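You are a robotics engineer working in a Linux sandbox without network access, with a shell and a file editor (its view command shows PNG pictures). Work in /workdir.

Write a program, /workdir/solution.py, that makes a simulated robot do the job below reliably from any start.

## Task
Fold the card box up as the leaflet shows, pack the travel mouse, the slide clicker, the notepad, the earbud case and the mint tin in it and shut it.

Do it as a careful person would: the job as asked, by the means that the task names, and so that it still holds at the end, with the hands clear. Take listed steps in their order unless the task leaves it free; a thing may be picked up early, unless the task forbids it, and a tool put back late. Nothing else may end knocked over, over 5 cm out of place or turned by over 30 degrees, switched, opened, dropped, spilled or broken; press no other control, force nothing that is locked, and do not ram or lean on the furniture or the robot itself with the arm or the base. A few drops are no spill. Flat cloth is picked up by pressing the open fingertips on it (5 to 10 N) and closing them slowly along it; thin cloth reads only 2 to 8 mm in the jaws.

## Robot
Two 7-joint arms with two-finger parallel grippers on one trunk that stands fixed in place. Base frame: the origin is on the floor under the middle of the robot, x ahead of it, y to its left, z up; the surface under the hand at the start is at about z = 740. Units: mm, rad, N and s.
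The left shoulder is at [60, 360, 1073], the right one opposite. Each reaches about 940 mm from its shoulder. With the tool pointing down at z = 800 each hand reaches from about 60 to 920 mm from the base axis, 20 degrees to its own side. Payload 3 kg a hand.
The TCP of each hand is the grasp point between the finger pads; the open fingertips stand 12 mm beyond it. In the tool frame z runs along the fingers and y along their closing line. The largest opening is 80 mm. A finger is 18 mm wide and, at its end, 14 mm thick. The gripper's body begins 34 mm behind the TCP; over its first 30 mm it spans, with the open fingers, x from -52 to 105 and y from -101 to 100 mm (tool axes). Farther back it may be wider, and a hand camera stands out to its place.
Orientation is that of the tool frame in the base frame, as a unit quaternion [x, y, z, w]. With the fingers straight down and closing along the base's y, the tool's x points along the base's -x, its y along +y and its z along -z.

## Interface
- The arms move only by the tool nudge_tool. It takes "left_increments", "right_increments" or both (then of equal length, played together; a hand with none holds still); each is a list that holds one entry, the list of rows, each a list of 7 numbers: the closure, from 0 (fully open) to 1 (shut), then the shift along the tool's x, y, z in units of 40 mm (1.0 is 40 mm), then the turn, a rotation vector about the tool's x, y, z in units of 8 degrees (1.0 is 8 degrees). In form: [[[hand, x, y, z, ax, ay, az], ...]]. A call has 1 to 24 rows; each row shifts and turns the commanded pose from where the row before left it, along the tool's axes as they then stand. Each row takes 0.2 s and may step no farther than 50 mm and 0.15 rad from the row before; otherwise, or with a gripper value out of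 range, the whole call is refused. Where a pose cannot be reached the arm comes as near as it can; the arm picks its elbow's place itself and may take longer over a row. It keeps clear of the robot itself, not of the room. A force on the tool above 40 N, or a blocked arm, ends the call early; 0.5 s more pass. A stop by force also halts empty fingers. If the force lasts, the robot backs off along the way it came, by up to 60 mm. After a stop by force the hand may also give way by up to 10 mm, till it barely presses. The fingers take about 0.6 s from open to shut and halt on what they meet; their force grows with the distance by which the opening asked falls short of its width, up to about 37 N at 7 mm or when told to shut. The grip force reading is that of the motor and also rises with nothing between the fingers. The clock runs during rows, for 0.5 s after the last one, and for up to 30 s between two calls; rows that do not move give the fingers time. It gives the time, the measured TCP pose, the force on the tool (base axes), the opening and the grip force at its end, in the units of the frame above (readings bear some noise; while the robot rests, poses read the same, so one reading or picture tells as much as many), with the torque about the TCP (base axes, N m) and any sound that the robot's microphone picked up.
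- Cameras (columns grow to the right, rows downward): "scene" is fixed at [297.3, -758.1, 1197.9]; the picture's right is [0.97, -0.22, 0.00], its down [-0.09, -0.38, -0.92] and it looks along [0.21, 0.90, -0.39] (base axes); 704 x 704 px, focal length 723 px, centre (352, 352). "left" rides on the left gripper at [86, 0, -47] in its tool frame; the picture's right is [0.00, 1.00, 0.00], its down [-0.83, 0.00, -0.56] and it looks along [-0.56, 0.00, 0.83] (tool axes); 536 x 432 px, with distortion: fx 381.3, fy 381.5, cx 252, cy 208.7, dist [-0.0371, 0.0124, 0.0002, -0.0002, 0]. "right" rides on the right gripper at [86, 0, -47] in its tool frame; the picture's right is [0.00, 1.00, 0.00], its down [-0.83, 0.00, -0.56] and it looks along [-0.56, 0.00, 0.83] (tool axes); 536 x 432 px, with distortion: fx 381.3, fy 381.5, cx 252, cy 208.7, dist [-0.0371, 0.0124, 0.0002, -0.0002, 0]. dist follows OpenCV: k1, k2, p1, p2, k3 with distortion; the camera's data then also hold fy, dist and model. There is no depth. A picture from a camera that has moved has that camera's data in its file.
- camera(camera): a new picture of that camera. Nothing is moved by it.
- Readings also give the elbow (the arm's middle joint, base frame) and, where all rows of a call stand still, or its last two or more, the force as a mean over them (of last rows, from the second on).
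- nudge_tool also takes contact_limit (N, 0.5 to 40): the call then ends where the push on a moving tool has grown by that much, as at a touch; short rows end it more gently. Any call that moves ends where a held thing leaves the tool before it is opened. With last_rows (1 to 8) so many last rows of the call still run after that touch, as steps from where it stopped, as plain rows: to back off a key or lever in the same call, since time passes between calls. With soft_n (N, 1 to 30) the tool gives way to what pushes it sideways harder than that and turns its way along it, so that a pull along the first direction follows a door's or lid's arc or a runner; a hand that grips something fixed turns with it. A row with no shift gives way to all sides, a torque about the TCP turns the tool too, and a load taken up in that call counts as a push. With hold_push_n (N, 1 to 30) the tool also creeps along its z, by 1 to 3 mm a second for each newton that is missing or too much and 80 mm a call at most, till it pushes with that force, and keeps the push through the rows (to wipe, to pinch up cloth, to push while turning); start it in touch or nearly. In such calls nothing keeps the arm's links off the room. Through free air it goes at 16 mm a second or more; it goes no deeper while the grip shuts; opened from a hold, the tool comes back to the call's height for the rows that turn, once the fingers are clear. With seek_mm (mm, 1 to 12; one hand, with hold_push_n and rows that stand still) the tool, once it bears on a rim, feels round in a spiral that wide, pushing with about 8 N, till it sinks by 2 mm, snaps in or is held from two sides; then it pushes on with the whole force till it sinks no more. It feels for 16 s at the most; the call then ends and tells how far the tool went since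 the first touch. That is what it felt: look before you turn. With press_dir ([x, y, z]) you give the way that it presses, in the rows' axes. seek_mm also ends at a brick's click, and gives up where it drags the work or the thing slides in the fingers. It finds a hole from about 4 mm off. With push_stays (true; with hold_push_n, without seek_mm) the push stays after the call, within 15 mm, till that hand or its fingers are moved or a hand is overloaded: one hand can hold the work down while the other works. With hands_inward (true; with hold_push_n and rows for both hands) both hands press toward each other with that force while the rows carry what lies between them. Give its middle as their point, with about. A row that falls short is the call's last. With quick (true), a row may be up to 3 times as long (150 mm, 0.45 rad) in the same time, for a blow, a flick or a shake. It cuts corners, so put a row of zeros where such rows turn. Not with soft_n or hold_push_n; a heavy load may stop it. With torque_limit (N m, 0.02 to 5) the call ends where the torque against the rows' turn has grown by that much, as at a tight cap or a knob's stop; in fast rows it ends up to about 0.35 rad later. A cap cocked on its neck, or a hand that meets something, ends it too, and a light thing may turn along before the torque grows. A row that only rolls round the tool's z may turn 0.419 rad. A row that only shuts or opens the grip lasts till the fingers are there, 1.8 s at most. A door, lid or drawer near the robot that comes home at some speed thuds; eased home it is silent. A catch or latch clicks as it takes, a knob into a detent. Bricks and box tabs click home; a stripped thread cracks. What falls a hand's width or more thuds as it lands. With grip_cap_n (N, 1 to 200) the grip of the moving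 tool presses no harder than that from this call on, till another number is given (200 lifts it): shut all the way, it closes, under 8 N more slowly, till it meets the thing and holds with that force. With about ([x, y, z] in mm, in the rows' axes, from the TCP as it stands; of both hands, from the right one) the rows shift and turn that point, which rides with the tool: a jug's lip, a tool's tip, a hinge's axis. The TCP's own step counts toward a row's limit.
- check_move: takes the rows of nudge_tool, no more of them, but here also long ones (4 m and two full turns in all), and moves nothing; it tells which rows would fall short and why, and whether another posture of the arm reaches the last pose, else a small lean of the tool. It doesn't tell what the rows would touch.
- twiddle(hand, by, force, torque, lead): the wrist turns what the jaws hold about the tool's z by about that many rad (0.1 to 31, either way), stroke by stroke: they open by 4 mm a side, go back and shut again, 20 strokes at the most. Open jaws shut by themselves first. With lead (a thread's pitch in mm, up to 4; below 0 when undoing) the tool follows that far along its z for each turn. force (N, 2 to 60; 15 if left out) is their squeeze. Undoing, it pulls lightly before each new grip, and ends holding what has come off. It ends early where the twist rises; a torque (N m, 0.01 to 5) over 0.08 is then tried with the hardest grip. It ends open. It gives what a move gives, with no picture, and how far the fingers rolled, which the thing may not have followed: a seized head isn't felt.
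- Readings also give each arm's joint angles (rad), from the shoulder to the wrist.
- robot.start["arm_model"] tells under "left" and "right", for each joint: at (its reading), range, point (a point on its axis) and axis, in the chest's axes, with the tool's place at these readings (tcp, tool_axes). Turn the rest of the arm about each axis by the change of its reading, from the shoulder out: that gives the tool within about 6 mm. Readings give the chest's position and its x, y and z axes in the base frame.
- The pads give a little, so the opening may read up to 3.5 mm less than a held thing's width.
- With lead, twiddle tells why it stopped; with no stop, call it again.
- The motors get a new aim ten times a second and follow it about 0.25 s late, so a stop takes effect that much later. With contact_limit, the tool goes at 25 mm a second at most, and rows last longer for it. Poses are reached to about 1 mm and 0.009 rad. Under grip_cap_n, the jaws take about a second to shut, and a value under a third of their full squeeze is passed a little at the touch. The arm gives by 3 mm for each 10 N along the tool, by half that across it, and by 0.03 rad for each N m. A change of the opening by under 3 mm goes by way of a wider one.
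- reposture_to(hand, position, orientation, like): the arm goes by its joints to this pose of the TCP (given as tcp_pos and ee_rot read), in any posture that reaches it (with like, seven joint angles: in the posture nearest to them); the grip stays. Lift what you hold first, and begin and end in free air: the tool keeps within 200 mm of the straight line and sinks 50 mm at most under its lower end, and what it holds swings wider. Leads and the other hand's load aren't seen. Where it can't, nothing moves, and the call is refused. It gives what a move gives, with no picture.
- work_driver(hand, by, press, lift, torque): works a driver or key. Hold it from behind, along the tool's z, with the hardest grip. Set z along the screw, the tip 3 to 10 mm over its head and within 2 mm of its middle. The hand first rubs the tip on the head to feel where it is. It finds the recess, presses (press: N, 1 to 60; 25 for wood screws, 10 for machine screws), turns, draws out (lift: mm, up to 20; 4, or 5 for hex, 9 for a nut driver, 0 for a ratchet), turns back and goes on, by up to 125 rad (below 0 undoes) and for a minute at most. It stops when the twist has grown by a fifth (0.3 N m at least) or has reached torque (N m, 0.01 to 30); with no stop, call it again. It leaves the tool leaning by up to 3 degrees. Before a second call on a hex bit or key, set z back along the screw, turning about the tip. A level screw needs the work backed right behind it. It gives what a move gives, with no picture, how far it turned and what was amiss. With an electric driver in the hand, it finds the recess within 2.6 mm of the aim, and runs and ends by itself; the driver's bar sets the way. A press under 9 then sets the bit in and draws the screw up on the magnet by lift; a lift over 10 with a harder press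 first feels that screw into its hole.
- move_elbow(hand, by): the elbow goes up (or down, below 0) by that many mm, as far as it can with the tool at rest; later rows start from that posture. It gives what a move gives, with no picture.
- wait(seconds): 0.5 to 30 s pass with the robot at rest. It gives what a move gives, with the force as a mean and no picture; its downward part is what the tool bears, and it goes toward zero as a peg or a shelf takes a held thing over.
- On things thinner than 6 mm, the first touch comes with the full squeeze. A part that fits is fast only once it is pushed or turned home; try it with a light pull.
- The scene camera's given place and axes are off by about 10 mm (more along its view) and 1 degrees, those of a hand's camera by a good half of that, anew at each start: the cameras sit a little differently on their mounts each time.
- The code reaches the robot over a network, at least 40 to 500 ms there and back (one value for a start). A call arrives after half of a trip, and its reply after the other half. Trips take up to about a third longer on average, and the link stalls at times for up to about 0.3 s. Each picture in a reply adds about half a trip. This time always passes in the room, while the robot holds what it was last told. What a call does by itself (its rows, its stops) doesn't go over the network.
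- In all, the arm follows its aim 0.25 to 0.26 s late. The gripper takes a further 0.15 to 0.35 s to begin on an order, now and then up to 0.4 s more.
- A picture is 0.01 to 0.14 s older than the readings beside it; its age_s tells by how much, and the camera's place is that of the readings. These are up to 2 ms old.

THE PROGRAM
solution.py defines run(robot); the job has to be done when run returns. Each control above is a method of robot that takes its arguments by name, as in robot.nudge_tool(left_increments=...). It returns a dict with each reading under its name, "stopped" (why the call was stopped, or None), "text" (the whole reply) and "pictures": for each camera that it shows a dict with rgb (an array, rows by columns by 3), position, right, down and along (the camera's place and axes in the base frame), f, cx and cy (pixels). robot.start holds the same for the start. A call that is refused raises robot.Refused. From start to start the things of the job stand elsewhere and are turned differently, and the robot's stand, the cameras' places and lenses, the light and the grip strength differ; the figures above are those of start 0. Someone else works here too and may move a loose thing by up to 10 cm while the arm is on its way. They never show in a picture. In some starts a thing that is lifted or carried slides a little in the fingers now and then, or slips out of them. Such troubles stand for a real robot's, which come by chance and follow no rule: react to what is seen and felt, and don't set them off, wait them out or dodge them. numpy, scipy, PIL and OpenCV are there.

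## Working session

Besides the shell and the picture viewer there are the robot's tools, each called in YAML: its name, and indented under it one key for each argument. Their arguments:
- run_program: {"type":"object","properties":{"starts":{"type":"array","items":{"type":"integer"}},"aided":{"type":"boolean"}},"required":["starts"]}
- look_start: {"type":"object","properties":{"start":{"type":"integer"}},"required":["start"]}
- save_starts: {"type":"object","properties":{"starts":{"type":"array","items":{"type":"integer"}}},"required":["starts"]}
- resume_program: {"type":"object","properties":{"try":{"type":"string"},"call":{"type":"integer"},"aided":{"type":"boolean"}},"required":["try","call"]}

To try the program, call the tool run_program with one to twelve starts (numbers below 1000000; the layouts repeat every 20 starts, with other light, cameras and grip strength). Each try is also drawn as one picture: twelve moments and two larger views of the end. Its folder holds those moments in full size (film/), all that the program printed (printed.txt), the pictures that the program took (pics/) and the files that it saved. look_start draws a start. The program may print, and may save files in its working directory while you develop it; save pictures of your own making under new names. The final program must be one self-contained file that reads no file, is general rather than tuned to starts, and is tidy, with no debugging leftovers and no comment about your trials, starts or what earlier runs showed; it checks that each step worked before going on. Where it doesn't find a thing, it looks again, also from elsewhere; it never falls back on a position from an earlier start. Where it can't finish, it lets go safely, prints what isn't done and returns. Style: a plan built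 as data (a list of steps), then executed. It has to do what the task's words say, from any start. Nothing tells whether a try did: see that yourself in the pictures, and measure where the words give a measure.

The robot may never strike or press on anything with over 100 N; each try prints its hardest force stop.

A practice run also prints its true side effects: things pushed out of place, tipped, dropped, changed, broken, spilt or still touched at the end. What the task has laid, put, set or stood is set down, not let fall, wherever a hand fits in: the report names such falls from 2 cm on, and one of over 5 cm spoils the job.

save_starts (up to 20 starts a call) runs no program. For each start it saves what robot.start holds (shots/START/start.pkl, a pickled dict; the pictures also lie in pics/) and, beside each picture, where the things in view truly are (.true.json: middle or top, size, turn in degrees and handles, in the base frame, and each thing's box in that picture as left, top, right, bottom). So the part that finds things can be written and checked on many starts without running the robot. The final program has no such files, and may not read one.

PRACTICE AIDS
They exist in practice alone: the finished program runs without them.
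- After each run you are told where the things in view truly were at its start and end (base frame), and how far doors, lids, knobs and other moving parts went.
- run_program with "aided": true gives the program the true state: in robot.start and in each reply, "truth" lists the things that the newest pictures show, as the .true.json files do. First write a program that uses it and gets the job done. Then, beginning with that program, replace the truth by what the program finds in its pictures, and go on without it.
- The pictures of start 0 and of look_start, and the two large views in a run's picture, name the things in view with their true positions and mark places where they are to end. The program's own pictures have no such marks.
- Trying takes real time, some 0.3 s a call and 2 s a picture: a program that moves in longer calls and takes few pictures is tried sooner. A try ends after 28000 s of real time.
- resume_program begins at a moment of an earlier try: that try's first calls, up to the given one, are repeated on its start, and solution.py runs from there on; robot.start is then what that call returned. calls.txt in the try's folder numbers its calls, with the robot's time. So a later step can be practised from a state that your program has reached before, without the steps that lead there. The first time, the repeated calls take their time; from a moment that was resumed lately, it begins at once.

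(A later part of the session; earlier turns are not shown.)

```bash
cd /workdir; cat src/c_job.py; cat src/f_plan.py
```

```text
# ---------------------------------------------------------------- the job

Thing = namedtuple('Thing', 'colour extent radii')      # it is gripped across its first extent
THINGS = {
    'travel mouse': Thing('blue', (54, 89, 28), (25, 36, 14)),
    'slide clicker': Thing('black', (32, 100, 18), (5, 5, 5)),
    'notepad': Thing('yellow', (50, 50, 20), (1, 1, 1)),
    'earbud case': Thing('white', (44, 56, 22), (8, 8, 8)),
    'mint tin': Thing('green', (60, 42, 19), (4, 4, 4)),
}
ROLL = (52, 52, 164), (26, 26, 2)
STAGES = {                      # folds that move together, and the angles at which they may be found
    ('front wall', 'wall top', 'inner wall'): [(0, 0, 0), (0, 10, 35), (50, 11, 33), (66, 23, 93), (90, 90, 90)],
    ('back wall', 'lid', 'lid flap'): [(0, 0, 50), (42, 0, 50), (55, 20, 55), (70, 50, 60), (90, 80, 60), (90, 90, 90)],
}
OVERHEAD = (vec(-25, 0, 370), 0, 30), (vec(0, 120, 400), -90, 20), (vec(-40, 40, 470), 0, 30)     # views of the box
ASLANT = (vec(200, -20, 290), -175, 0), (vec(170, 90, 330), -150, 0), (vec(-170, 30, 300), -15, 0)
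PARKED = {'left': vec(420, 520, 1010), 'right': vec(400, -270, 1020)}


class Job:
    """The arms, and what is known of the table and of all that is on it."""

    def __init__(self, robot):
        self.rig = Rig(robot)
        self.left, self.right = self.rig.left, self.rig.right
        self.lenses = {'left': Lens(), 'right': Lens()}
        self.table = 740.0
        self.box = self.edge = self.leaflet = None
        self.things, self.rolls, self.packed = {}, [], []
        self.blank_views, self.blank_place = [], None
        self.hitches = 0                # in the present step

    def other(self, arm):
        return self.left if arm is self.right else self.right

    def park(self, arm):
        if np.linalg.norm(arm.pos - PARKED[arm.side]) > 20:
            arm.travel(Pose(PARKED[arm.side], downward(0), OPEN))

    def view(self, arm):
        hand, other_hand = (Pose(a.pos, a.ori, a.gap) for a in (arm, self.other(arm)))
        return View(arm.picture(), self.lenses[arm.side], hand, other_hand)

    def view_from(self, arm, eye, heading=0, tilt=34):
        """A view from `eye`, or from as near to it as the arm comes."""
        with suppress(OutOfReach):
            arm.travel(viewpoint(eye, heading, tilt)._replace(gap=OPEN))
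        return self.view(arm)

    def fit_box(self, view, panel=None):
        """Fit the box to a view, with the fold of the named panel left open; tell whether it was found."""
        box = self.box
        folds = next((group for group in STAGES if panel in group[:2]), (panel,) * bool(panel))
        angles = [FOLD[name] for name in folds]
        spread = np.r_[15, 15, 5, 0, np.full(len(FOLD), 2.0)]
        spread[angles] = 25
        believed = box.state.copy()
        for widely in (False, True):
            start = box.search(view, 150, np.arange(-40, 41, 4.0), 5.0)[0][1] if widely else believed
            fits = []
            for k, stage in enumerate([believed[angles]] + STAGES.get(folds, [0, 50, 88] * len(folds))):
                box.state = start.copy()
                box.state[angles] = stage
                fit = box.fit([view], spread)
                if fit.share > 0.7 and np.all(fit.doubt[:3] < (1, 1, 0.5)):
                    fits.append((fit.share + 0.03 * (k == 0), box.state))
            box.state = max(fits, key=lambda pair: pair[0], default=(0, believed.copy()))[1]
            if fits:
                if box['front wall'] > 82:              # it stands so only when the inner wall has locked it
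                    box['wall top'] = box['inner wall'] = 90
                return True
        return False

    def see_box(self, panel=None, arm=None):
        """Look at the box and measure a panel's fold, if need be from several places; returns the view."""
        arm, ear = arm or self.left, 'ear' in (panel or '').split()
        self.park(self.other(arm))
        middle = self.box.frame.point([0, 60, 0])
        for offset, heading, tilt in ASLANT if panel == 'lid' else OVERHEAD:
            if arm is self.right:
                offset = offset * (1, -1, 1) - 50 * EY
            view = self.view_from(arm, middle + offset, heading * arm.sign, tilt)
            if self.fit_box(view, None if ear else panel):
                if ear:
                    self.box[panel] = self.box.ear_angle(view, panel)
                return view
        raise Hitch('the box is not where or as it should be')

    def is_in_box(self, place):
        return bool(np.all(np.abs(self.box.frame.local(place)[:2]) < (92, 78)))

    def loose_things(self):
        return {name: solid for name, solid in self.things.items() if name not in self.packed}

    def is_free(self, name, place):
        """Whether the thing could lie at this place: on the table and not in a roll."""
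        return (self.edge.local(vec(*place))[0] > 0
                and all(np.linalg.norm(place - roll.state[:2]) > 38 for roll in self.rolls))

    def see_things(self, *names):
        """Find these things, or all that are still to be packed, with the right hand's camera."""
        best = dict.fromkeys(names or (name for name in THINGS if name not in self.packed))
        eyes = [self.edge.point(place) for place in
                ((200, -150, 400), (200, -330, 400), (310, -230, 380), (110, -230, 380), (200, -30, 460))]
        if names:
            eyes.insert(0, self.things[names[0]].frame.origin + 380 * UP)
            eyes.append(self.box.frame.point(380 * UP))
        for eye in eyes:
            view = self.view_from(self.right, eye)
            for name, found in best.items():
                solid = Solid(*THINGS[name], self.table)
                share = solid.spot([view], [eye], 270, lambda place: self.is_free(name, place))
                if share > (found or 0.7):
                    best[name] = share
                    self.things.setdefault(name, solid).state = solid.state
            if all(best.values()):
                return
        raise Hitch('not found: ' + ', '.join(name for name, found in best.items() if not found))

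    def free_from(self):
        """The y beyond which no loose thing lies."""
        return max((solid.frame.point(solid.points)[:, 1].max() for solid in self.loose_things().values()), default=0.0)

    def station(self, out, clear, least_x=0.0):
        """A place for the box (x, y, yaw): that far from the table's edge, and `clear` beyond the loose things."""
        x, y, _ = self.edge.point([out, self.free_from() + clear, 0])
        return vec(max(x, least_x), y, np.degrees(np.arctan2(self.edge.axes[1, 0], self.edge.axes[0, 0])))

    def is_at(self, station, within=6.0):
        return np.all(np.abs(self.box.state[:3] - station) < (within, 3 * within, 3))


def find_rolls(job):
    """The rolls that stand in a row beside the things; the black one, which shows poorly, is between the others."""
    blue, black, green = (Solid(colour, *ROLL, job.table) for colour in ('blue', 'black', 'green'))
    tiles = [job.edge.point([out, y, 0]) for out in range(60, 400, 80) for y in range(-540, -190, 80)]
    for y in (-330, -430, -240):
        view = job.view_from(job.right, job.edge.point([200, y, 460]))
        found = [roll for roll in (blue, green) if roll.spot([view], tiles, 42) > 0.5]
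        if len(found) == 2:
            black.state = (blue.state + green.state) / 2
            return [blue, black, green]
    return found


def survey(job):
    """Find the table's edge, the blank, the leaflet and the rolls, and learn how the cameras sit."""
    right_view = job.view_from(job.right, vec(440, -170, 1200))
    for eye in (vec(440, 250, 1200), vec(520, 150, 1250), vec(420, 380, 1200)):
        left_view = job.view_from(job.left, eye)
        job.box = Box(eye[0] + 50, eye[1] - 50, job.table)
        merit, job.box.state = job.box.search(left_view, 250, np.arange(-60, 61, 4.0), 5.0)[0]
        if merit > 1.0:
            break
    else:
        raise Hitch('the blank was not found')
    job.park(job.right)
    middle = job.box.frame.point([0, 60, 0])
    left_views = [job.view_from(job.left, middle + offset, heading, tilt) for offset, heading, tilt in (
        (vec(-20, -90, 320), 65, 15), (vec(-150, 30, 250), 0, 5), (vec(0, 130, 320), -90, 15))]
    job.park(job.left)
    right_views = [job.view_from(job.right, middle + offset, heading, tilt) for offset, heading, tilt in (
        (vec(70, -220, 270), 160, 10), (vec(0, -260, 300), 90, 12), (vec(0, -420, 270), 90, 0), (vec(-130, -200, 270), 15, 5))]
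    job.blank_views = [left_view, *left_views, *right_views, right_view]
    spread = np.r_[20, 20, 5, 4, np.zeros(len(FOLD))]
    if job.box.fit(job.blank_views, spread, (30, 20, 12, 8, 5, 4, 3, 3), calibrate=True).share < 0.75:
        raise Hitch('the blank was not made out')
    job.table, job.blank_place = job.box.state[3], job.box.state[:3].copy()
    job.edge = find_table_edge([left_view, right_view], job.table)
    job.leaflet = find_leaflet([left_view, right_view, *left_views], job.table, job.edge.origin[0] + 270)
    job.rolls = find_rolls(job)
    job.see_things()


# ---------------------------------------------------------------- the plan

# A step is done when its action has run and its panel, if it names one, is seen folded beyond the least angle.
Step = namedtuple('Step', 'title action arguments panel least', defaults=((), None, None))
LID, FRONT, WALL_TOP = (245,), (-165,), (-78.5, 52.5, 26)       # where a hand holds the box down
TRIES = 5

PLAN = [
    Step('look over the table', survey),
    Step('raise the near side', lift_near_side, (), 'near side', 30),
    Step('set the near side square', set_square, ('near side', 'right', LID), 'near side', 79),
    Step('raise the far side', lift_far_side, (), 'far side', 30),
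    Step('set the far side square', set_square, ('far side', 'left', FRONT), 'far side', 79),
    Step('turn the far back ear in', turn_ear, ('far back ear', 'left', FRONT), 'far back ear', 70),
    Step('turn the far front ear in', turn_ear, ('far front ear', 'right', LID), 'far front ear', 70),
    Step('turn the near front ear in', turn_ear, ('near front ear', 'right', LID), 'near front ear', 70),
    Step('turn the near back ear in', turn_ear, ('near back ear', 'left', FRONT), 'near back ear', 70),
    Step('raise the front wall', lift_front, (), 'front wall', 30),
    Step('roll the inner wall in', roll_front, (), 'front wall', 82),
    Step('raise the far wing', lift_lid_flap, ('far wing',), 'far wing', 30),
    Step('set the far wing square', set_square, ('far wing', 'left', WALL_TOP), 'far wing', 82),
    Step('raise the near wing', lift_lid_flap, ('near wing',), 'near wing', 30),
    Step('set the near wing square', set_square, ('near wing', 'left', WALL_TOP), 'near wing', 82),
    Step('raise the flap of the lid', lift_lid_flap, ('lid flap',), 'lid flap', 30),
    Step('raise the back wall', lift_back, (), 'back wall', 25),
    Step('pack the travel mouse', pack, ('travel mouse', (-35, -16), 90, (-22, 0))),
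    Step('pack the slide clicker', pack, ('slide clicker', (-22, 56), 0)),
    Step('pack the notepad', pack, ('notepad', (59, 0), 0, (0, 49))),
    Step('pack the earbud case', pack, ('earbud case', (56, -19), 0)),
    Step('pack the mint tin', pack, ('mint tin', (-1, -11), 0)),
    Step('shut the lid', shut_lid, (), 'lid', 84),
    Step('press the front home', press_front, (), 'lid', 84),
]


def clear_hands(job):
    """Set down whatever a hand holds, open it and take it away."""
    for arm in (job.right, job.left):
        arm.sync()
        if arm.aim.gap == 0 and arm.gap > 1.2:
            with suppress(Hitch):
                arm.shift(UP * min(job.table + GRIP_HEIGHT - 4 - arm.pos[2], 0), step=4, contact_limit=4)
            with suppress(Hitch):
                arm.grip(min(arm.gap + (8 if arm.gap > 20 else 30), OPEN), rest=1, grip_cap_n=200)
    for arm in (job.right, job.left):
        if arm.pos[2] < HIGH - 20:
            with suppress(Hitch):
                arm.shift(-arm.aim.R[:, 2] * 50, step=10)
    for arm in (job.right, job.left):
        with suppress(Hitch):
            job.park(arm)


def attempt(job, step):
    """Carry out a step and check it; raises Hitch if it has not worked."""
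    step.action(job, *step.arguments)
    if step.panel:
        job.see_box(step.panel)
        if job.box[step.panel] < step.least:
            raise Hitch(f'the {step.panel} stands at only {job.box[step.panel]:.0f} degrees')


def step_after_hitch(job, index):
    """Let go, see how things stand, and tell with which step to go on."""
    clear_hands(job)
    step = PLAN[index]
    if index == 0:
        return index
    job.see_box(step.panel)
    for k, other in enumerate(PLAN[:index + 1]):
        if step.panel and other.panel == step.panel and job.box[step.panel] < other.least:
            return k
    return index + (step.panel is not None and step.action is not press_front)


def execute(job, index=0):
    """Work through the plan; returns the steps that are not done."""
    hitches, failed = [0] * len(PLAN), False
    while index < len(PLAN) and hitches[index] < TRIES:
        try:
            if failed:
                index, failed = step_after_hitch(job, index), False
            else:
                job.hitches = hitches[index]
                attempt(job, PLAN[index])
                index += 1
        except Exception as hitch:
            print(f'{PLAN[index].title}: {hitch}')
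            hitches[index] += 1
            failed = True
    return PLAN[index:]


def run(robot):
    job = Job(robot)
    undone = execute(job)
    clear_hands(job)
    print('Not done: ' + '; '.join(step.title for step in undone) if undone else 'The box is packed and shut.')
```

```bash
cd /workdir; cat src/d_fold.py
```

```text
# ---------------------------------------------------------------- moving the box

def fingertips(job, arm, Y, height):
    """The pose with both open fingertips at that height over the box's middle line."""
    return job.box.frame.pose(vec(0, Y, height + TIP), downward(-90 * arm.sign), OPEN)


@contextmanager
def held_down(job, arm, first_pose, Y, height=CARD, force=13):
    """Take an arm to its first pose, while the other holds the box down with its open fingertips."""
    holder = job.other(arm)
    for hand in (job.left, job.right):
        hand.travel(first_pose if hand is arm else fingertips(job, holder, Y, height + 25), LOW)
    pin(job, holder, Y, height, force)
    yield
    holder.shift(UP * 45)


def pin(job, arm, Y, height=CARD, force=24):
    """Bring the open fingertips down on the card."""
    arm.go(fingertips(job, arm, Y, height + 3))
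    arm.go(fingertips(job, arm, Y, height - force / 3.3 - 1.5), step=2.5, rest=2)
    if arm.force[2] < 4:
        raise Hitch('the fingertips have not met the card')
    arm.press(force - 2, 6)


def carry(job, station, *arms):
    """Move the box along the table with the hands that hold it."""
    grasps = {arm: job.box.frame.local_pose(arm.aim) for arm in arms}
    start, ways = job.box.state[:3].copy(), {arm: [] for arm in arms}
    for share in (0.05, 0.2, 0.5, 0.8, 0.95, 1):
        job.box.state[:3] = start + (station - start) * share
        for arm, grasp in grasps.items():
            ways[arm].append(job.box.frame.pose(*grasp))
    job.rig.play(ways, step=12, turn=3, rest=1)


def tip(job, arm, axis, pivot, *angles):
    """Tip the box, which this hand holds level, about a line; returns the frame of the tipped box."""
    grasp = job.box.frame.local_pose(arm.aim)
    frames = [job.box.frame.tipped(axis, pivot, angle) for angle in angles]
    arm.go(*(frame.pose(*grasp) for frame in frames), step=15, turn=4, rest=1)
    return frames[-1]


def hold_wall(job, arm, name):
    """Pinch a standing wall from above."""
    place, heading, height = {'near side': ((-96.5, -30), 90, 41), 'far side': ((96.5, 25), -90, 41),
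                              'front wall': ((0, -78.5), 0, 38)}[name]
    pose = job.box.frame.pose(vec(*place, height), downward(heading), 40)
    arm.travel(pose._replace(p=pose.p + UP * 45))
    arm.go(pose, step=15)
    arm.grip(0, grip_cap_n=20 if name == 'front wall' else 200)
    if not 1.2 < arm.gap < 13:
        raise Hitch(f'the {name} is not between the fingers')


def let_go(arm, gap=40.0):
    arm.grip(gap, grip_cap_n=200)
    arm.shift(-arm.aim.R[:, 2] * 45)


def bring(job, station, wall):
    """Move the box to a station, unless it is there, with the right hand on one of its walls."""
    if abs(job.box.state[0] - station[0]) > 12 or not job.is_at(station, 20):
        job.park(job.left)
        hold_wall(job, job.right, wall)
        carry(job, station, job.right)
        let_go(job.right)
        job.see_box()


def slide_blank(job):
    """Draw the flat blank square to the table's edge, till its near side overhangs it."""
    arms, spots = (job.left, job.right), (200, -110)
    for _ in range(3):
        job.see_box()
        if job.is_at(job.station(112, 200), 4):
            return
        for arm, Y in zip(arms, spots):
            arm.travel(fingertips(job, arm, Y, 25))
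        job.rig.play({arm: [fingertips(job, arm, Y, 10)] for arm, Y in zip(arms, spots)})
        job.rig.play({arm: [fingertips(job, arm, Y, -3)] for arm, Y in zip(arms, spots)}, step=2.5, rest=3)
        for arm in arms:
            arm.press(10, 8)
        if job.blank_views:
            gauge_table(job, np.mean([arm.pos[2] for arm in arms]) - TIP - CARD + 0.3)
        x, y, yaw = job.box.state[:3]
        aside = job.station(112, 214)
        if y < aside[1]:
            carry(job, vec(x - 8, aside[1], yaw), *arms)
        carry(job, vec(aside[0], job.box.state[1], aside[2]), *arms)
        carry(job, job.station(112, 200), *arms)
        job.rig.play({arm: [Pose(arm.aim.p + UP * 40, arm.aim.R)] for arm in arms})
    raise Hitch('the blank does not follow the fingertips')


def gauge_table(job, height):
    """Take the table's height as felt, and fit the cameras' mounts again."""
    job.table = height
    for shape in (job.box, *job.things.values(), *job.rolls):
        shape.state[3] = height
    job.edge.origin[2] = job.leaflet.origin[2] = height
    blank = Box(0, 0, height)
    blank.state[:3] = job.blank_place
    blank.fit(job.blank_views, np.r_[20, 20, 5, 0, np.zeros(len(FOLD))], (6, 4, 3), calibrate=True)
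    job.blank_views = []


# ---------------------------------------------------------------- flaps

HANDLES = {                     # where a flap's crease is worked, and the side to which the camera is turned
    'near side': (vec(-96.5, -30), -EY), 'far side': (vec(96.5, 10), EY),
    'front wall': (vec(0, -81.5), -EX), 'inner wall': (vec(15, -137.4), -EX),
    'near wing': (vec(-92.5, 215), EY), 'far wing': (vec(92.5, 215), EY), 'lid flap': (vec(0, 283), -EX),
}


class Crease:
    """Poses at a flap, by their place out from its crease and up, and by the hand's lean toward the box."""

    def __init__(self, frame, name):
        self.frame, self.name = frame, name
        self.hinge, self.camera_side = HANDLES[name]
        self.out, self.length = PANELS[name].out, PANELS[name].length

    def at(self, out, up, lean, gap=None):
        R = rot(np.cross(self.out, UP), lean) @ tool(-UP, self.camera_side)
        return self.frame.pose(self.hinge + self.out * out + UP * up, R, gap)

    def on(self, radius, angle, push=0):
        """The jaws round the flap, that far from the crease, with the flap at that angle."""
        return self.at(radius * cosd(angle), CARD / 2 + radius * sind(angle) - push, angle - 90)

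    def ledge(self, out, up, lean, gap):
        """The top of the outer finger's pad at this place."""
        return self.at(out - cosd(lean) * gap / 2 + 6 * sind(lean), up - sind(lean) * gap / 2 - 6 * cosd(lean), lean, gap)

    def hook(self, arm, low, high, lean, gap):
        """Bring the top of the outer pad under the flap's edge, and lift it."""
        beside, under = self.length + 14, self.length - 9
        arm.travel(self.ledge(beside, low + 60, lean, gap), LOW)
        arm.go(self.ledge(beside, low, lean, gap), step=15)
        arm.go(self.ledge(under, low, lean, gap), self.ledge(under, high, lean, gap), step=8)

    def clasp(self, arm):
        arm.grip(0, grip_cap_n=200)
        if not 1.2 < arm.gap < 6:
            raise Hitch(f'the {self.name} is not between the fingers')

    def seat(self, arm):
        """Lower the held flap till its crease bears on the table; returns the height of the TCP over the crease."""
        if not arm.shift(-UP * 45, step=5, contact_limit=7):
            raise Hitch(f'the {self.name} has not come down on the table')
        return self.frame.local(arm.pos)[2] - CARD / 2


def stand_flap(job, arm, name, lean, station=None):
    """Set down the flap that the hand holds, turn it upright, take the box to a station, and let go."""
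    crease = Crease(job.box.frame, name)
    radius = crease.seat(arm) / cosd(lean)
    offset = (crease.frame.local(arm.pos) - crease.hinge) @ crease.out + radius * sind(lean)
    job.box.state[:2] += (crease.frame.axes @ crease.out)[:2] * offset
    crease.frame = job.box.frame
    arm.go(*(crease.on(radius, angle, 3) for angle in np.linspace(90 + lean, 94, 4)), rest=6)
    arm.go(crease.on(radius, 90, -1))
    if station is not None:
        carry(job, station, arm)
    let_go(arm, 50)
    job.box[name] = 50
    job.box.state[:2] -= (job.box.frame.axes @ crease.out)[:2] * 10


def lift_near_side(job):
    """Take the near side by its edge, where it overhangs the table, and stand it up."""
    slide_blank(job)
    job.park(job.left)
    crease = Crease(job.box.frame, 'near side')
    crease.hook(job.right, -2.5, 36, -17, OPEN)
    crease.clasp(job.right)
    stand_flap(job, job.right, 'near side', -17, job.station(108, 200, 400) - EX * 10)


def lift_far_side(job):
    """Tip the box over the table's edge by its near side, so that the left hand gets under the far side."""
    job.park(job.left)
    hold_wall(job, job.right, 'near side')
    carry(job, job.station(62, 200), job.right)
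    tip(job, job.right, EY, vec(-62, 0), -4, -8, -11.5)
    crease = Crease(job.box.frame, 'far side')
    crease.hook(job.left, 26, 36, -17, 60)
    job.right.grip(70)
    crease.clasp(job.left)
    job.right.shift(-job.right.aim.R[:, 2] * 45)
    job.park(job.right)
    stand_flap(job, job.left, 'far side', -17, job.station(118, 200))


def set_square(job, name, side, held_at):
    """Push a raised flap past its place with the shut fingertips, till it stands square by itself."""
    arm, panel = getattr(job, side), PANELS[name]
    hinge, radius = panel.crease + EY * 40 * arm.sign * (panel.parent == 'floor'), panel.length - 12

    def corner(out, up):
        return job.box.frame.pose(hinge + panel.out * (out + 14) + UP * (up + TIP), downward(-90 * arm.sign), 0)

    def against(angle):
        return corner(radius * cosd(angle) + CARD / 2 * sind(angle), CARD / 2 * (1 - cosd(angle)) + radius * sind(angle))

    top = (158 if panel.parent == 'floor' else 148) + 5 * min(job.hitches, 2)
    outside = panel.length * max(cosd(job.box[name]), 0) + 11
    with held_down(job, arm, corner(outside, 75), *held_at):
        arm.go(corner(outside, 28), step=15)
        arm.go(*map(against, np.linspace(100, top, 8)), step=8)
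        job.rig.wait(6)
        arm.go(*map(against, np.linspace(top, 100, 6)[1:]), corner(14, 38), corner(14, 80), step=12)
    job.box[name] = 87


def turn_ear(job, name, side, held_at):
    """Pinch an ear and turn it inward past its place, so that it stays there."""
    arm, (sx, sy) = getattr(job, side), np.sign(PANELS[name].crease[:2])
    bring(job, job.station(116, 200, 398), 'near side')

    def held(angle, flip, gap=None, height=38):
        along = vec(-sx * sind(angle), sy * cosd(angle))
        return job.box.frame.pose(vec(sx * 97.5, sy * 79.8, height) + along * 43, tool(-UP, along * flip), gap)

    flip = min((1, -1), key=lambda flip: abs(arm.twist(held(75, flip))))
    start = job.box[name]
    with held_down(job, arm, held(start, flip, 40, 80), *held_at):
        arm.go(held(start, flip), step=15)
        arm.grip(0, grip_cap_n=200)
        if not 1.2 < arm.gap < 6:
            raise Hitch(f'the {name} is not between the fingers')
        arm.go(*(held(angle, flip) for angle in np.linspace(start, 151, 21)[1:]))
        job.rig.wait(3)
        arm.go(*(held(angle, flip) for angle in np.linspace(151, 88, 9)[1:]), rest=1)
        let_go(arm, 30)
    job.box[name] = 85


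# ---------------------------------------------------------------- the front

def inner_crease(wall, inner):
    """Where the inner wall's crease is, out from the front crease and up, with both walls at these angles."""
    top = (wall + inner) / 2
    return np.array([49.9 * cosd(wall) + 6 * cosd(top), CARD / 2 + 49.9 * sind(wall) + 6 * sind(top)])


def lift_front(job):
    """Tip the box by its far side, take the inner wall by its edge and raise the front with it."""
    left, right = job.left, job.right
    job.park(left)
    job.see_things()
    job.park(right)
    hold_wall(job, left, 'far side')
    carry(job, job.station(141, 285), left)
    crease = Crease(tip(job, left, EY, vec(-130, 0), -6, -12, -17), 'inner wall')
    crease.hook(right, -10, 6, -25, 74)
    left.grip(60)
    crease.clasp(right)
    left.shift(UP * 45)
    job.park(left)
    crease.frame = job.box.frame
    right.go(crease.at(0, 50, 0), step=8, turn=4, rest=1)
    radius = crease.seat(right) - 3
    carry(job, job.station(122, 155), right)
    job.box['wall top'], job.box['inner wall'] = 22, 66
    left.travel(fingertips(job, left, 240, 30))
    pin(job, left, 240)
    crease = Crease(job.box.frame, 'front wall')
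    crease.hinge = crease.hinge + EX * crease.frame.local(right.pos)[0]

    def held(wall, inner, push=0):
        out, up = inner_crease(wall, inner) + radius * np.array([cosd(inner), sind(inner)])
        return crease.at(out, up - push, inner - 90)

    right.go(*(held(wall, 90 + max(wall - 20, 0) / 2, 2) for wall in (10, 20, 30, 40, 50, 60, 70, 80, 88, 96)), rest=14)
    right.go(*(held(*angles) for angles in ((80, 120), (70, 112), (60, 104), (52, 96))), rest=1)
    let_go(right, 30)
    left.shift(UP * 45)
    job.box['front wall'], job.box['wall top'], job.box['inner wall'] = 50, 11, 33


def roll_front(job):
    """Roll the inner wall over the front ears and down into the box, and press its tabs home."""
    left, right = job.left, job.right
    left.travel(fingertips(job, left, 240, 30))
    pin(job, left, 240)
    crease = Crease(job.box.frame, 'front wall')

    def rolling(wall, inner, lean, gap=None, off=0, lift=0):
        """The inner fingertip on the inner wall's back; with no gap given, the outer one at the front wall."""
        off += CARD / 2 + max(0, 14 * sind(180 + lean - inner))
        touch = inner_crease(wall, inner) + np.array([[cosd(inner), sind(inner)], [sind(inner), -cosd(inner)]]) @ (32, off)
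        gap = gap or (2.5 - touch[0]) / cosd(lean)
        out, up = touch + np.array([[cosd(lean), -sind(lean)], [sind(lean), cosd(lean)]]) @ (gap / 2, TIP)
        return crease.at(out, up + lift, lean, gap)

    right.travel(rolling(50, 95, -10, 62, 14, 45), LOW)
    right.go(rolling(50, 95, -10, 62, 14), step=15)
    right.go(*(rolling(*angles, 62) for angles in
               ((50, 95, -10), (61, 115, -15), (72, 135, -20), (82, 155, -25), (85, 168, -25))), step=10, rest=1)
    for inner, lean in ((180, -25), (200, -22), (220, -15), (238, -8), (254, 0)):
        right.go(rolling(90, inner, lean), step=5, rest=2)
    right.go(rolling(90, 270, 0)._replace(gap=0), step=5, rest=3)
    if not 6 < right.gap < 12:
        raise Hitch('the inner wall has not turned down')
    right.grip(0, rest=1, grip_cap_n=10)
    job.rig.sounds.clear()
    for _ in range(12):                         # the creases give way slowly under a steady push
        clicked = any('click' in sound for sound in job.rig.sounds)
        right.press(35, 34)
        job.rig.wait(6)
        if clicked:
            break
    right.shift(UP * 8, step=4)
    right.grip(36, grip_cap_n=200)
    right.shift(UP * 70)
    left.shift(UP * 45)
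    for name in ('front wall', 'wall top', 'inner wall', 'near side', 'far side', 'near front ear', 'far front ear'):
        job.box[name] = 90


# ---------------------------------------------------------------- the lid

def pitch(job, station, angle):
    """Take the box to a station by its front wall and tip its lid up; returns the hand's level pose."""
    job.park(job.left)
    hold_wall(job, job.right, 'front wall')
    carry(job, station, job.right)
    level = job.right.aim
    tip(job, job.right, EX, vec(0, -83), angle / 2, angle)
    return level


def lift_lid_flap(job, name):
    """Tip the lid up, take one of its wings or its flap by the edge, and stand it up."""
    out = 110 if name == 'far wing' else max(126, 437 - job.edge.origin[0])
    level = pitch(job, job.station(out, 145), 8 if name == 'lid flap' else 11)
    crease = Crease(job.box.frame, name)
    crease.hook(job.left, 25, 34, -20, OPEN)
    job.right.go(level, turn=4, rest=1)
    job.right.grip(70, grip_cap_n=200)
    crease.clasp(job.left)
    job.right.shift(UP * 45)
    stand_flap(job, job.left, name, -20)


def slanted(job, Y, height, tilt):
    """The open fingertips at this place, pointing toward +Y by `tilt`, with the camera on top."""
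    along = vec(0, sind(tilt), -cosd(tilt))
    return job.box.frame.pose(vec(0, Y, height) - TIP * along, tool(along, np.sign(tilt) * EY), OPEN)


def behind_lid(job, wall, lid, distance, tilt=60):
    """The open fingertips on the lid's outside, that far from its crease, with the back wall and the lid at these angles."""
    along, inward = vec(0, cosd(wall + lid), sind(wall + lid)), vec(0, -sind(wall + lid), cosd(wall + lid))
    touch = vec(0, 81.3 + 49.2 * cosd(wall), CARD / 2 + 49.2 * sind(wall)) + along * distance - inward * CARD / 2
    upper = vec(0, -cosd(tilt), sind(tilt))
    _, Y, height = touch - FINGER * np.tanh(8 * inward @ upper) * upper
    return slanted(job, Y, height, -tilt)


def lift_back(job):
    """Get under the lid and raise it with the back wall, so that both stay half up."""
    left, right = job.left, job.right
    level = pitch(job, job.station(max(112, 400 - job.edge.origin[0]), 145), 13)
    left.travel(slanted(job, 345, 100, -60))
    left.go(*(slanted(job, *place, -60) for place in ((345, 33), (262, 33), (262, 48))), step=15)
    right.go(level, turn=4, rest=1)
    left.go(*(behind_lid(job, 0.86 * a, 0.14 * a, np.interp(a, (25, 60), (140, 128))) for a in range(25, 106, 10)), step=20, rest=1)
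    job.rig.wait(10)
    left.go(*(behind_lid(job, a, 0, 128) for a in (85, 70, 55, 40, 32)), step=20, rest=1)
    left.shift(job.box.frame.axes @ vec(0, 70))
    let_go(right, 36)
    job.box['back wall'] = 40


def on_lid(job, slope, roll, push, distance=3):
    """One fingertip, or with no roll both, on the lid near its crease; the lid is `slope` short of level."""
    along, inward = vec(0, -cosd(slope), sind(slope)), vec(0, -sind(slope), -cosd(slope))
    place = vec(0, 81.3, 50.7 - push) + along * (distance + 47 * sind(roll)) - inward * (TIP + CARD / 2)
    return job.box.frame.pose(place, tool(inward, rot(inward, roll) @ along), OPEN)


def on_flap(job, slope, angle, distance):
    """The fingertips on the lid's flap, that far from its crease, with the flap at that angle."""
    crease, way = vec(0, 81.3 - 152.5 * cosd(slope), 50.7 + 152.5 * sind(slope)), 180 - slope + angle
    touch = crease + distance * vec(0, cosd(way), sind(way)) + CARD / 2 * vec(0, sind(way), -cosd(way))
    _, Y, height = touch - FINGER * vec(0, cosd(55), sind(55))
    return slanted(job, Y, height, 55)


def shut_lid(job):
    """Swing the lid over, tuck its flap in behind the front wall and press it down."""
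    left, right = job.left, job.right
    job.see_box('back wall')
    back = job.box['back wall']
    left.travel(slanted(job, 350, 90, -60))
    right.travel(slanted(job, -120, 36, 55), LOW)
    right.go(slanted(job, -88.5, 36, 55), step=10)
    left.go(behind_lid(job, back - 10, 0, 135), step=20)
    left.go(*(behind_lid(job, 0.86 * a, 0.14 * a, np.interp(a, (60, 100), (135, 100))) for a in (45, 60, 75, 90, 100)), step=20, rest=2)
    left.go(*(behind_lid(job, 90, lid, 110 - lid, 50) for lid in (20, 30, 40)), step=15, rest=2)
    left.go(on_lid(job, 45, 0, 0, 65), on_lid(job, 42, 20, 0, 35), on_lid(job, 38, 40, 0), step=10, rest=2)
    left.go(on_lid(job, 30, 40, 3), on_lid(job, 24, 40, 9), step=4, rest=2)
    right.go(slanted(job, -125, 40, 55), on_flap(job, 24, 40, 33), step=15)
    for slope, angle, distance in ((24, 60, 30), (22, 80, 30), (21, 100, 30), (18, 104, 26), (15, 106, 20), (12.5, 108, 15)):
        job.rig.play({left: [on_lid(job, slope, 40, 9)], right: [on_flap(job, slope, angle, distance)]}, rest=2)
    right.shift(job.box.frame.axes @ vec(0, -30), step=8, rest=2)
    right.shift(job.box.frame.axes @ vec(0, -50, 30))
    for slope in (8, 3, 0, -3):
        left.go(on_lid(job, slope, 40, 9), step=5, rest=3)
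    job.rig.wait(3)
    left.shift(UP * 16, step=4)
    left.shift(UP * 100, step=20)
    for name in FOLD:
        job.box[name] = 90


def press_front(job):
    """Press along the top of the front wall, so that its tabs sit fully in their slots."""
    job.park(job.left)
    job.right.travel(fingertips(job, job.right, -78.5, 80))
    pin(job, job.right, -78.5, 52.5)
    for _ in range(2):
        job.right.press(34, 12)
        job.rig.wait(5)
    job.right.shift(UP * 60, step=10)
```

```bash
cd /workdir; cat src/b_sight.py
```

```text
# ---------------------------------------------------------------- pictures

def ramp(value, low, high):
    return np.clip((value - low) / (high - low), 0, 1)


def resample(loop, spacing):
    """Points along a closed polygon, about `spacing` apart, with the unit vectors of their sides."""
    sides = np.roll(loop, -1, 0) - loop
    lengths = np.linalg.norm(sides, axis=1)
    ends = np.cumsum(lengths)
    along = np.arange(spacing / 2, ends[-1], spacing)
    side = np.searchsorted(ends, along)
    direction = sides[side] / lengths[side, None]
    return loop[side] + direction * (along - ends[side] + lengths[side])[:, None], direction


class Lens:
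    """What is learnt about a hand's camera: how it sits on its mount, and how it shows grey."""

    def __init__(self):
        self.mount = np.zeros(6)        # turn (degrees) and shift, in the camera's axes
        self.grey = None

    def learn_grey(self, rgb):
        pixels = cv2.blur(rgb, (5, 5))[::4, ::4].reshape(-1, 3)
        pixels = pixels[(pixels[:, 1] > np.median(pixels[:, 1])) & (pixels.max(1) < 245)]
        tints = np.log(pixels / pixels[:, 1:2])
        tint = vec(0.02, 0, -0.12)
        for radius in (0.2, 0.15, 0.12, 0.1, 0.08):
            near = np.linalg.norm(tints - tint, axis=1) < radius
            tint = np.median(tints[near], 0) if near.any() else tint
        self.grey = np.exp(tint).astype(np.float32)


class View:
    """A hand camera's picture, white-balanced, with the means to project into it."""

    def __init__(self, picture, lens, hand, other_hand):
        self.camera, self.lens = picture, lens
        rgb = picture['rgb'].astype(np.float32) + 2
        if lens.grey is None:
            lens.learn_grey(rgb)
        self.sharp = cv2.GaussianBlur(rgb, (0, 0), 0.7) / lens.grey
        self.soft = np.log(cv2.GaussianBlur(rgb, (0, 0), 1.2) / lens.grey)
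        self.maps = {}
        self.free = np.ones(rgb.shape[:2], np.float32)
        for side in (-1, 1):
            finger = [(x, side * (hand.gap / 2 + y), z) for x in (-11, 11)
                      for y, z in ((-2, 14), (17, 14), (-2, -30), (45, -30))]
            self.hide(Frame(hand.p, hand.R).point(finger))
        for low, high in hand_blocks(other_hand.gap):
            self.hide(Frame(other_hand.p, other_hand.R).point(list(product(*zip(low - 4, high + 4)))))

    def hide(self, corners):
        """Leave out the part of the picture that a body with these corners covers."""
        if self.frame().local(corners)[:, 2].min() > 5:
            cv2.fillConvexPoly(self.free, cv2.convexHull(self.project(corners).astype(np.int32)), 0)

    def frame(self, mount=None):
        mount = self.lens.mount if mount is None else mount
        axes = np.column_stack([self.camera[k] for k in ('right', 'down', 'along')])
        return Frame(self.camera['position'] + axes @ mount[3:], axes @ from_rotvec(np.radians(mount[:3])))

    def project(self, points, mount=None):
        c = self.camera
        p = self.frame(mount).local(points)
        depth = np.maximum(p[..., 2], 5)
        x, y = p[..., 0] / depth, p[..., 1] / depth
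        k1, k2, p1, p2, k3 = c.get('dist', np.zeros(5))
        r2 = np.minimum(x * x + y * y, 1.5)
        radial = 1 + r2 * (k1 + r2 * (k2 + r2 * k3))
        x, y = (x * radial + 2 * p1 * x * y + p2 * (r2 + 2 * x * x),
                y * radial + 2 * p2 * x * y + p1 * (r2 + 2 * y * y))
        return np.stack([c['cx'] + c['f'] * x, c['cy'] + c.get('fy', c['f']) * y], -1)

    def onto(self, points, height):
        """Where the rays through these points meet the level plane at `height`."""
        eye = self.frame().origin
        return eye + (points - eye) * ((height - eye[2]) / np.minimum(points[..., 2:] - eye[2], -1))

    @staticmethod
    def sample(image, uv):
        uv = np.asarray(uv, np.float32)
        values = cv2.remap(image, uv.reshape(-1, uv.shape[-2], 2), None, cv2.INTER_LINEAR)
        return values.reshape(uv.shape[:-1])

    def hue(self, name):
        """Two images for a colour: one with its sharp edges, one that steps by about 1 onto it."""
        if name not in self.maps:
            r, g, b = cv2.split(self.sharp)
            red, light, blue = cv2.split(self.soft)
            red, blue = red - light, blue - light
            self.maps[name] = {
                'card': lambda: (r - b, ramp(red, 0.05, 0.11) * ramp(-blue, 0.08, 0.18) * ramp(blue - 2 * -red, -0.55, -0.4)),
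                'blue': lambda: (b - r, ramp(blue - red, 0.15, 0.45)),
                'yellow': lambda: (g - b, ramp(-blue - 2 * red, 0.25, 0.55)),
                'green': lambda: (g - r, ramp(-red, 0.08, 0.25) * ramp(-blue, -0.25, -0.15)),
                'black': lambda: (-g, -light / 0.7 - ramp(np.hypot(red, blue), 0.25, 0.5)),
                'white': lambda: (b, (light + blue) / 0.3),
            }[name]()
        return self.maps[name]

    def plan(self, image, corner, cells, cell, height):
        """The image laid out on a level plane (rows along x), and which of its cells are seen."""
        x, y = np.meshgrid(*(corner[k] + cell * np.arange(cells[k]) for k in (0, 1)), indexing='ij')
        uv = self.project(np.dstack([x, y, np.full(x.shape, height)]))
        return self.sample(image, uv), self.sample(self.free, uv) > 0.99


# ---------------------------------------------------------------- shapes

SPACING = 3.0                   # between the points of an outline
Fit = namedtuple('Fit', 'share length doubt')       # of the visible outline matched; errors of the state


class Shape:
    """A body of known form and colour. Its state is x, y, yaw, the height it rests at, and any fold angles."""

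    tolerance = 2.5             # pixels

    def __init__(self, colour, state):
        self.colour, self.state = colour, np.array(state, float)

    @property
    def frame(self):
        return self.parts(self.state)[0]

    def parts(self, state):
        return [Frame(vec(state[0], state[1], state[3]), rot(UP, state[2]))]

    def faces(self, eye):
        """The polygons that make up the shape as seen from `eye`, one for each part, in that part's axes."""
        raise NotImplementedError

    def rim(self, view):
        """Points on the visible outline: their parts, places on them, pixels and outward normals."""
        frames, rows = self.parts(self.state), []
        body = np.zeros(view.free.shape, np.float32)
        for part, face in enumerate(self.faces(view.frame().origin)):
            local, direction = resample(face, SPACING)
            uv = view.project(frames[part].point(local))
            tangent = view.project(frames[part].point(local + 0.5 * direction)) - uv
            normal = tangent[:, ::-1] * (1, -1) / (np.linalg.norm(tangent, axis=1)[:, None] + 1e-9)
            normal *= np.sign(cv2.contourArea(uv.astype(np.float32), oriented=True))
            cv2.fillPoly(body, [np.round(uv * 8).astype(np.int32)], 1, shift=3)
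            rows.append((np.full(len(uv), part), local, uv, normal, np.linalg.norm(tangent, axis=1)))
        part, local, uv, normal, length = (np.concatenate(column) for column in zip(*rows))
        across = uv[:, None] + normal[:, None] * np.array([-4.0, 3, 6, 9])[:, None]
        keep = (view.sample(body, across)[:, 1:].max(1) < 0.1) & (view.sample(view.free, across).min(1) > 0.99) & (length > 0.1)
        return part[keep], local[keep], uv[keep], normal[keep]

    def match(self, view, reach):
        """Pair the outline with the nearest edges of the shape's colour, up to `reach` pixels off."""
        part, local, uv, normal = self.rim(view)
        if not len(uv):
            return part, local, uv, normal, np.zeros(0, bool)
        offsets = np.arange(-reach - 4.0, reach + 5)
        across = uv[:, None] + normal[:, None] * offsets[:, None]
        sharp, like = (view.sample(image, across) for image in view.hue(self.colour))
        free = view.sample(view.free, across) > 0.99
        slope = sharp[:, 2:-4] - sharp[:, 4:-2]
        true_edge = (like[:, :-8] + like[:, 1:-7] - like[:, 7:-1] - like[:, 8:] > 0.9) & free[:, :-8] & free[:, 8:]
        true_edge &= (slope[:, 1:-1] >= slope[:, :-2]) & (slope[:, 1:-1] > slope[:, 2:])
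        merit = slope[:, 1:-1] * true_edge * np.exp(-0.5 * (offsets[4:-4] / reach) ** 2)
        best, each = merit.argmax(1), np.arange(len(uv))
        before, peak, after = (slope[each, best + k] for k in range(3))
        fraction = np.clip(0.5 * (before - after) / np.minimum(before - 2 * peak + after, -1e-6), -1, 1)
        edge = uv + normal * (offsets[4:-4][best] + fraction)[:, None]
        return part, local, edge, normal, merit.max(1) > 0

    def place(self, state, part, local):
        frames = self.parts(state)
        axes, origins = np.array([f.axes for f in frames]), np.array([f.origin for f in frames])
        return np.einsum('nij,nj->ni', axes[part], local) + origins[part]

    def fit(self, views, spread, reaches=(16, 10, 6, 4, 3), calibrate=False):
        """Move the state, within its `spread`, till the outline lies on the edges in the views.

        With `calibrate` the cameras' mounts are fitted too.
        """
        lenses = list({id(view.lens): view.lens for view in views}.values()) if calibrate else []
        size = len(self.state)
        prior = np.concatenate([self.state] + [np.zeros(6) for _ in lenses])
        spread = np.concatenate([spread] + [(0.7, 0.7, 0.7, 6, 6, 6) for _ in lenses])
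        values = np.concatenate([self.state] + [lens.mount for lens in lenses])
        free = np.flatnonzero(spread)

        def misfit(values):
            mounts = {id(lens): values[size + 6 * k:size + 6 * k + 6] for k, lens in enumerate(lenses)}
            return np.concatenate([
                ((view.project(self.place(values[:size], part[ok], local[ok]), mounts.get(id(view.lens))) - edge[ok]) * normal[ok]).sum(1)
                for view, (part, local, edge, normal, ok) in zip(views, matches)])

        for reach in reaches:
            matches = [self.match(view, reach) for view in views]
            error = misfit(values)
            slopes = np.column_stack([(misfit(values + 0.05 * np.eye(len(values))[k]) - error) / 0.05 for k in free])
            change = np.zeros(len(free))
            for scale in (1.0, 0.5, 0.3, 0.25):
                weight = 0.25 / (1 + ((error + slopes @ change) / max(1.0, scale * reach)) ** 2) ** 2
                normal_matrix = (slopes.T * weight) @ slopes + np.diag(spread[free] ** -2.0)
                change = np.linalg.solve(normal_matrix, (prior - values)[free] / spread[free] ** 2 - (slopes.T * weight) @ error)
            values[free] += change
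            self.state = values[:size].copy()
            for k, lens in enumerate(lenses):
                lens.mount = values[size + 6 * k:size + 6 * k + 6].copy()
        doubt = np.zeros(len(values))
        doubt[free] = np.sqrt(np.diag(np.linalg.inv(normal_matrix)))
        matched = (np.abs(misfit(values)) < self.tolerance).sum()
        return Fit(matched / max(sum(len(match[0]) for match in matches), 1), matched * SPACING, doubt[:size])

    def search(self, view, radius, turns, cell, count=1):
        """The states near the present one that best cover patches of the shape's colour, each with its merit."""
        present, height, found = self.state.copy(), self.state[3], []
        half = int(self.size / cell) + 8
        wide = int(radius / cell)
        like, seen = view.plan(view.hue(self.colour)[1], present[:2] - (wide + half) * cell, [2 * (wide + half) + 1] * 2, cell, height)
        if self.colour in ('black', 'white'):
            like = like - np.median(like[seen]) if seen.any() else like
        else:
            like = cv2.morphologyEx(like, cv2.MORPH_CLOSE, np.ones((15, 15))) if self.colour == 'green' else like
        like = ((np.clip(like, 0, 1) * 2 - 1) * seen).astype(np.float32)
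        for turn in turns:
            self.state[2] = present[2] + turn
            body = np.zeros((2 * half + 1,) * 2, np.float32)
            for frame, face in zip(self.parts(self.state), self.faces(view.frame().origin)):
                cells = (view.onto(frame.point(face), height)[:, :2] - present[:2]) / cell + half
                cv2.fillPoly(body, [np.round(cells[:, ::-1] * 8).astype(np.int32)], 1, shift=3)
            ring = cv2.dilate(body, np.ones((9, 9))) - body
            found.append(cv2.matchTemplate(like, body / body.sum() - ring / ring.sum(), cv2.TM_CCORR))
        self.state = present
        found, states = np.array(found), []
        for _ in range(count):
            k, i, j = np.unravel_index(found.argmax(), found.shape)
            move = np.r_[(i - wide) * cell, (j - wide) * cell, turns[k], np.zeros(len(present) - 3)]
            states.append((found[k, i, j], present + move))
            found[:, max(i - 8, 0):i + 9, max(j - 8, 0):j + 9] = -np.inf
        return states


class Solid(Shape):
    """A block whose corners are rounded with three radii."""

    def __init__(self, colour, extent, radii, table):
        super().__init__(colour, [0, 0, 0, table])
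        self.extent, self.radii = extent, radii = np.array(extent, float), np.array(radii, float)
        rays = np.array([(cosd(a) * cosd(e), sind(a) * cosd(e), sind(e))
                         for a in np.arange(7.5, 360, 15) for e in (-80, -50, -25, -5, 5, 25, 50, 80)])
        self.points = np.sign(rays) * (extent / 2 - radii) + rays * radii + UP * extent[2] / 2
        self.size = 1.5 * np.linalg.norm(self.points, axis=1).max()
        self.turns = np.zeros(1) if np.all(2 * radii[:2] == extent[0]) else np.arange(0.0, 180, 12)

    def faces(self, eye):
        eye = self.frame.local(eye)
        flat = (self.points - eye)[:, :2] / np.maximum(eye[2] - self.points[:, 2:], 1)
        return [self.points[cv2.convexHull(flat.astype(np.float32), returnPoints=False)[:, 0]]]

    def settle(self, view, reaches=(14, 10, 7, 5, 4)):
        """Fit the thing to a view; returns the share of its whole outline that was matched."""
        fit = self.fit([view], np.array([20, 20, 20 * self.turns.any(), 0]), reaches)
        face = self.faces(view.frame().origin)[0]
        return fit.length / np.linalg.norm(face - np.roll(face, 1, 0), axis=1).sum()

    def spot(self, views, centres, radius, allowed=lambda place: True):
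        """Look for the thing round the centres and move it to where it fits best; returns how well."""
        best, best_state = 0.0, self.state
        for view in views:
            found = []
            for centre in centres:
                self.state = np.array([*centre[:2], 0, best_state[3]])
                found += self.search(view, radius, self.turns, 3.0, 3)
            found = [(merit, state) for merit, state in found if allowed(state[:2])]
            for _, self.state in sorted(found, key=lambda pair: -pair[0])[:4]:
                share = self.settle(view)
                if share > best:
                    best, best_state = share, self.state
        self.state = best_state
        return best


# ---------------------------------------------------------------- the blank

Panel = namedtuple('Panel', 'parent crease out length outline')


def mirrored(half):
    return half + [(-x, y) for x, y in half[::-1]]


def blank_panels():
    """The blank as it lies flat: each panel's parent, a point of its crease, its direction, length and outline."""
    panels = {
        'floor': Panel(None, None, None, None, mirrored([(96.5, -81.5), (96.5, 81.3)])),
        'front wall': Panel('floor', vec(0, -81.5), -EY, 49.9, mirrored([(98, -131.4), (98, -81.5)])),
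        'wall top': Panel('front wall', vec(0, -131.4), -EY, 6.0, mirrored([(93.7, -137.4), (94, -131.4)])),
        'inner wall': Panel('wall top', vec(0, -137.4), -EY, 48.1, mirrored(
            [(35.4, -184.3), (37.4, -187.3), (68.4, -187.3), (71, -184.3), (90.8, -184.3), (93.6, -137.4)])),
        'back wall': Panel('floor', vec(0, 81.3), EY, 49.2, mirrored([(96, 81.3), (96, 130.5)])),
        'lid': Panel('back wall', vec(0, 130.5), EY, 152.5, mirrored([(92.7, 130.5), (92.7, 284)])),
        'lid flap': Panel('lid', vec(0, 283), EY, 40.0, mirrored([(87.2, 283.7), (75.3, 324.6)])),
    }
    for name, s in (('near', -1), ('far', 1)):
        for part, parent, crease, out, length, outline in (
                ('side', 'floor', (96.5, 0), s * EX, 48.5, [(96.5, -79.8), (145.2, -79.8), (145.2, 79.8), (96.5, 79.8)]),
                ('front ear', name + ' side', (96.5, -79.8), -EY, 58.0,
                 [(99.5, -79.8), (99.5, -138.1), (133.3, -138.1), (143.3, -118.1), (143.3, -79.8)]),
                ('back ear', name + ' side', (96.5, 79.8), EY, 55.0,
                 [(99.5, 79.8), (99.5, 134.7), (133.3, 134.7), (143.3, 115), (143.3, 79.8)]),
                ('wing', 'lid', (92.5, 215), s * EX, 40.5,
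                 [(92.5, 136.7), (100.3, 138.5), (108.6, 144.2), (116.2, 152.6), (124.9, 166.2), (132.7, 182.4),
                  (132.8, 261.1), (92.5, 277)])):
            panels[f'{name} {part}'] = Panel(parent, vec(s * crease[0], crease[1]), out, length,
                                             [(s * x, y) for x, y in outline])
    return panels


PANELS = blank_panels()
FOLD = {name: k + 3 for k, name in enumerate(PANELS) if k}


class Box(Shape):
    """The card box at any stage of folding."""

    size = 360.0

    def __init__(self, x, y, table):
        super().__init__('card', [x, y, 0, table] + [0] * len(FOLD))

    def __getitem__(self, panel):
        return self.state[FOLD[panel]]

    def __setitem__(self, panel, angle):
        self.state[FOLD[panel]] = angle

    def parts(self, state):
        frames = {'floor': super().parts(state)[0]}
        for name, k in FOLD.items():
            panel = PANELS[name]
            axis = vec(panel.out[1], -panel.out[0])
            frames[name] = frames[panel.parent].tipped(axis, panel.crease + UP * CARD / 2, state[k])
        return list(frames.values())

    def faces(self, eye):
        """A lying panel is outlined by its near face; a standing one, whose cut edge shows, by its far face."""
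        return [np.array([(x, y, CARD * ((frame.local(eye)[2] > CARD / 2) == (abs(frame.axes[2, 2]) > 0.75)))
                          for x, y in panel.outline])
                for frame, panel in zip(self.parts(self.state), PANELS.values())]

    def ear_angle(self, view, name):
        """The angle at which an ear's top edge lies on a speckled line, as the cut flutes show."""
        green = view.sharp[..., 1]
        speckle = cv2.GaussianBlur(np.abs(np.log(green / cv2.medianBlur(green, 5))), (0, 0), 1.0)
        top = np.c_[np.linspace(*PANELS[name].outline[-2:], 32)[:24], np.full(24, CARD / 2)]
        state, merits = self.state.copy(), {}
        for angle in range(-20, 130, 2):
            state[FOLD[name]] = angle
            frame = self.parts(state)[list(PANELS).index(name)]
            merits[angle] = np.median(view.sample(speckle, view.project(frame.point(top))))
        return max(merits, key=merits.get)


# ---------------------------------------------------------------- the table

LEAFLET = vec(193, 420, 265)     # its depth, width and height as it leans
MAP_CORNER, MAP_CELLS, MAP_CELL = np.array([120.0, -600.0]), (470, 680), 2.0


def along_lines(steps, slope):
    """Shear a map so that its lines x = x0 + slope * y become rows."""
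    shifts = np.round(slope * (MAP_CORNER[1] / MAP_CELL + np.arange(steps.shape[1]))).astype(int)
    return np.take_along_axis(steps, np.clip(np.arange(len(steps))[:, None] + shifts, 0, len(steps) - 1), 0)


def table_maps(view, table):
    """Maps of the table's plane: brightness against the table's own, likeness to card, and what is seen."""
    light, seen = view.plan(view.soft[..., 2], MAP_CORNER, MAP_CELLS, MAP_CELL, table)
    red, _ = view.plan(view.soft[..., 0], MAP_CORNER, MAP_CELLS, MAP_CELL, table)
    card, _ = view.plan(view.hue('card')[1], MAP_CORNER, MAP_CELLS, MAP_CELL, table)
    grey = seen & (np.abs(red - light) < 0.1) & (light > np.log(45))
    level = np.median(light[grey]) if grey.any() else 0.0
    return light - level, card, cv2.erode(seen.astype(np.uint8), np.ones((13, 1))) > 0


def ahead(image, cells):
    """The map as it is some cells farther from the robot, averaged over four cells."""
    return np.roll(cv2.blur(image, (1, 4)), -cells, 0)


def find_table_edge(views, table):
    """A point and the direction (degrees from y) of the edge where the dark floor gives way to the table."""
    steps = 0
    for view in views:
        light, _, seen = table_maps(view, table)
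        top = ramp(light, -0.65, -0.3)
        steps = np.maximum(steps, np.maximum(ahead(top, 3) - ahead(top, -1) - ahead(top, -12), 0) * seen)
    merit, x, slope = max((rows.max(), rows.argmax(), slope) for slope in np.arange(-0.1, 0.101, 0.005)
                          for rows in [along_lines(steps, slope).sum(1)])
    if merit * MAP_CELL < 150:
        raise Hitch("the table's edge was not found")
    return Frame(vec(MAP_CORNER[0] + (x + 0.5) * MAP_CELL, 0, table), rot(UP, -np.degrees(np.arctan(slope))))


def find_leaflet(views, table, beyond):
    """The middle and the axes of the foot of the leaflet: a bright edge with a shadow before it."""
    total, count = 0, 0
    for view in views:
        light, card, seen = table_maps(view, table)
        step = np.clip(ahead(light, 4) - ahead(light, -2), 0, 0.4) * ramp(ahead(light, 4), -0.15, 0.05)
        seen &= ahead(card, -3) < 0.3
        total, count = total + (step - 0.12) * seen, count + seen
    steps = (total / np.maximum(count, 1)).astype(np.float32)
    steps[:int((beyond - MAP_CORNER[0]) / MAP_CELL)] = 0
    found = []
    for slope in np.arange(-0.3, 0.301, 0.01):
        cells = int(LEAFLET[1] / MAP_CELL / np.hypot(1, slope))
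        sums = cv2.boxFilter(along_lines(steps, slope), -1, (cells, 1), normalize=False, borderType=cv2.BORDER_CONSTANT)
        i, j = np.unravel_index(sums.argmax(), sums.shape)
        x, y = MAP_CORNER + MAP_CELL * np.array([i, j])
        found.append((sums.max() * MAP_CELL, x + slope * y, y, slope))
    merit, x, y, slope = max(found)
    if merit < 15:
        raise Hitch('the leaflet was not found')
    return Frame(vec(x, y, table), rot(UP, -np.degrees(np.arctan(slope))))
```

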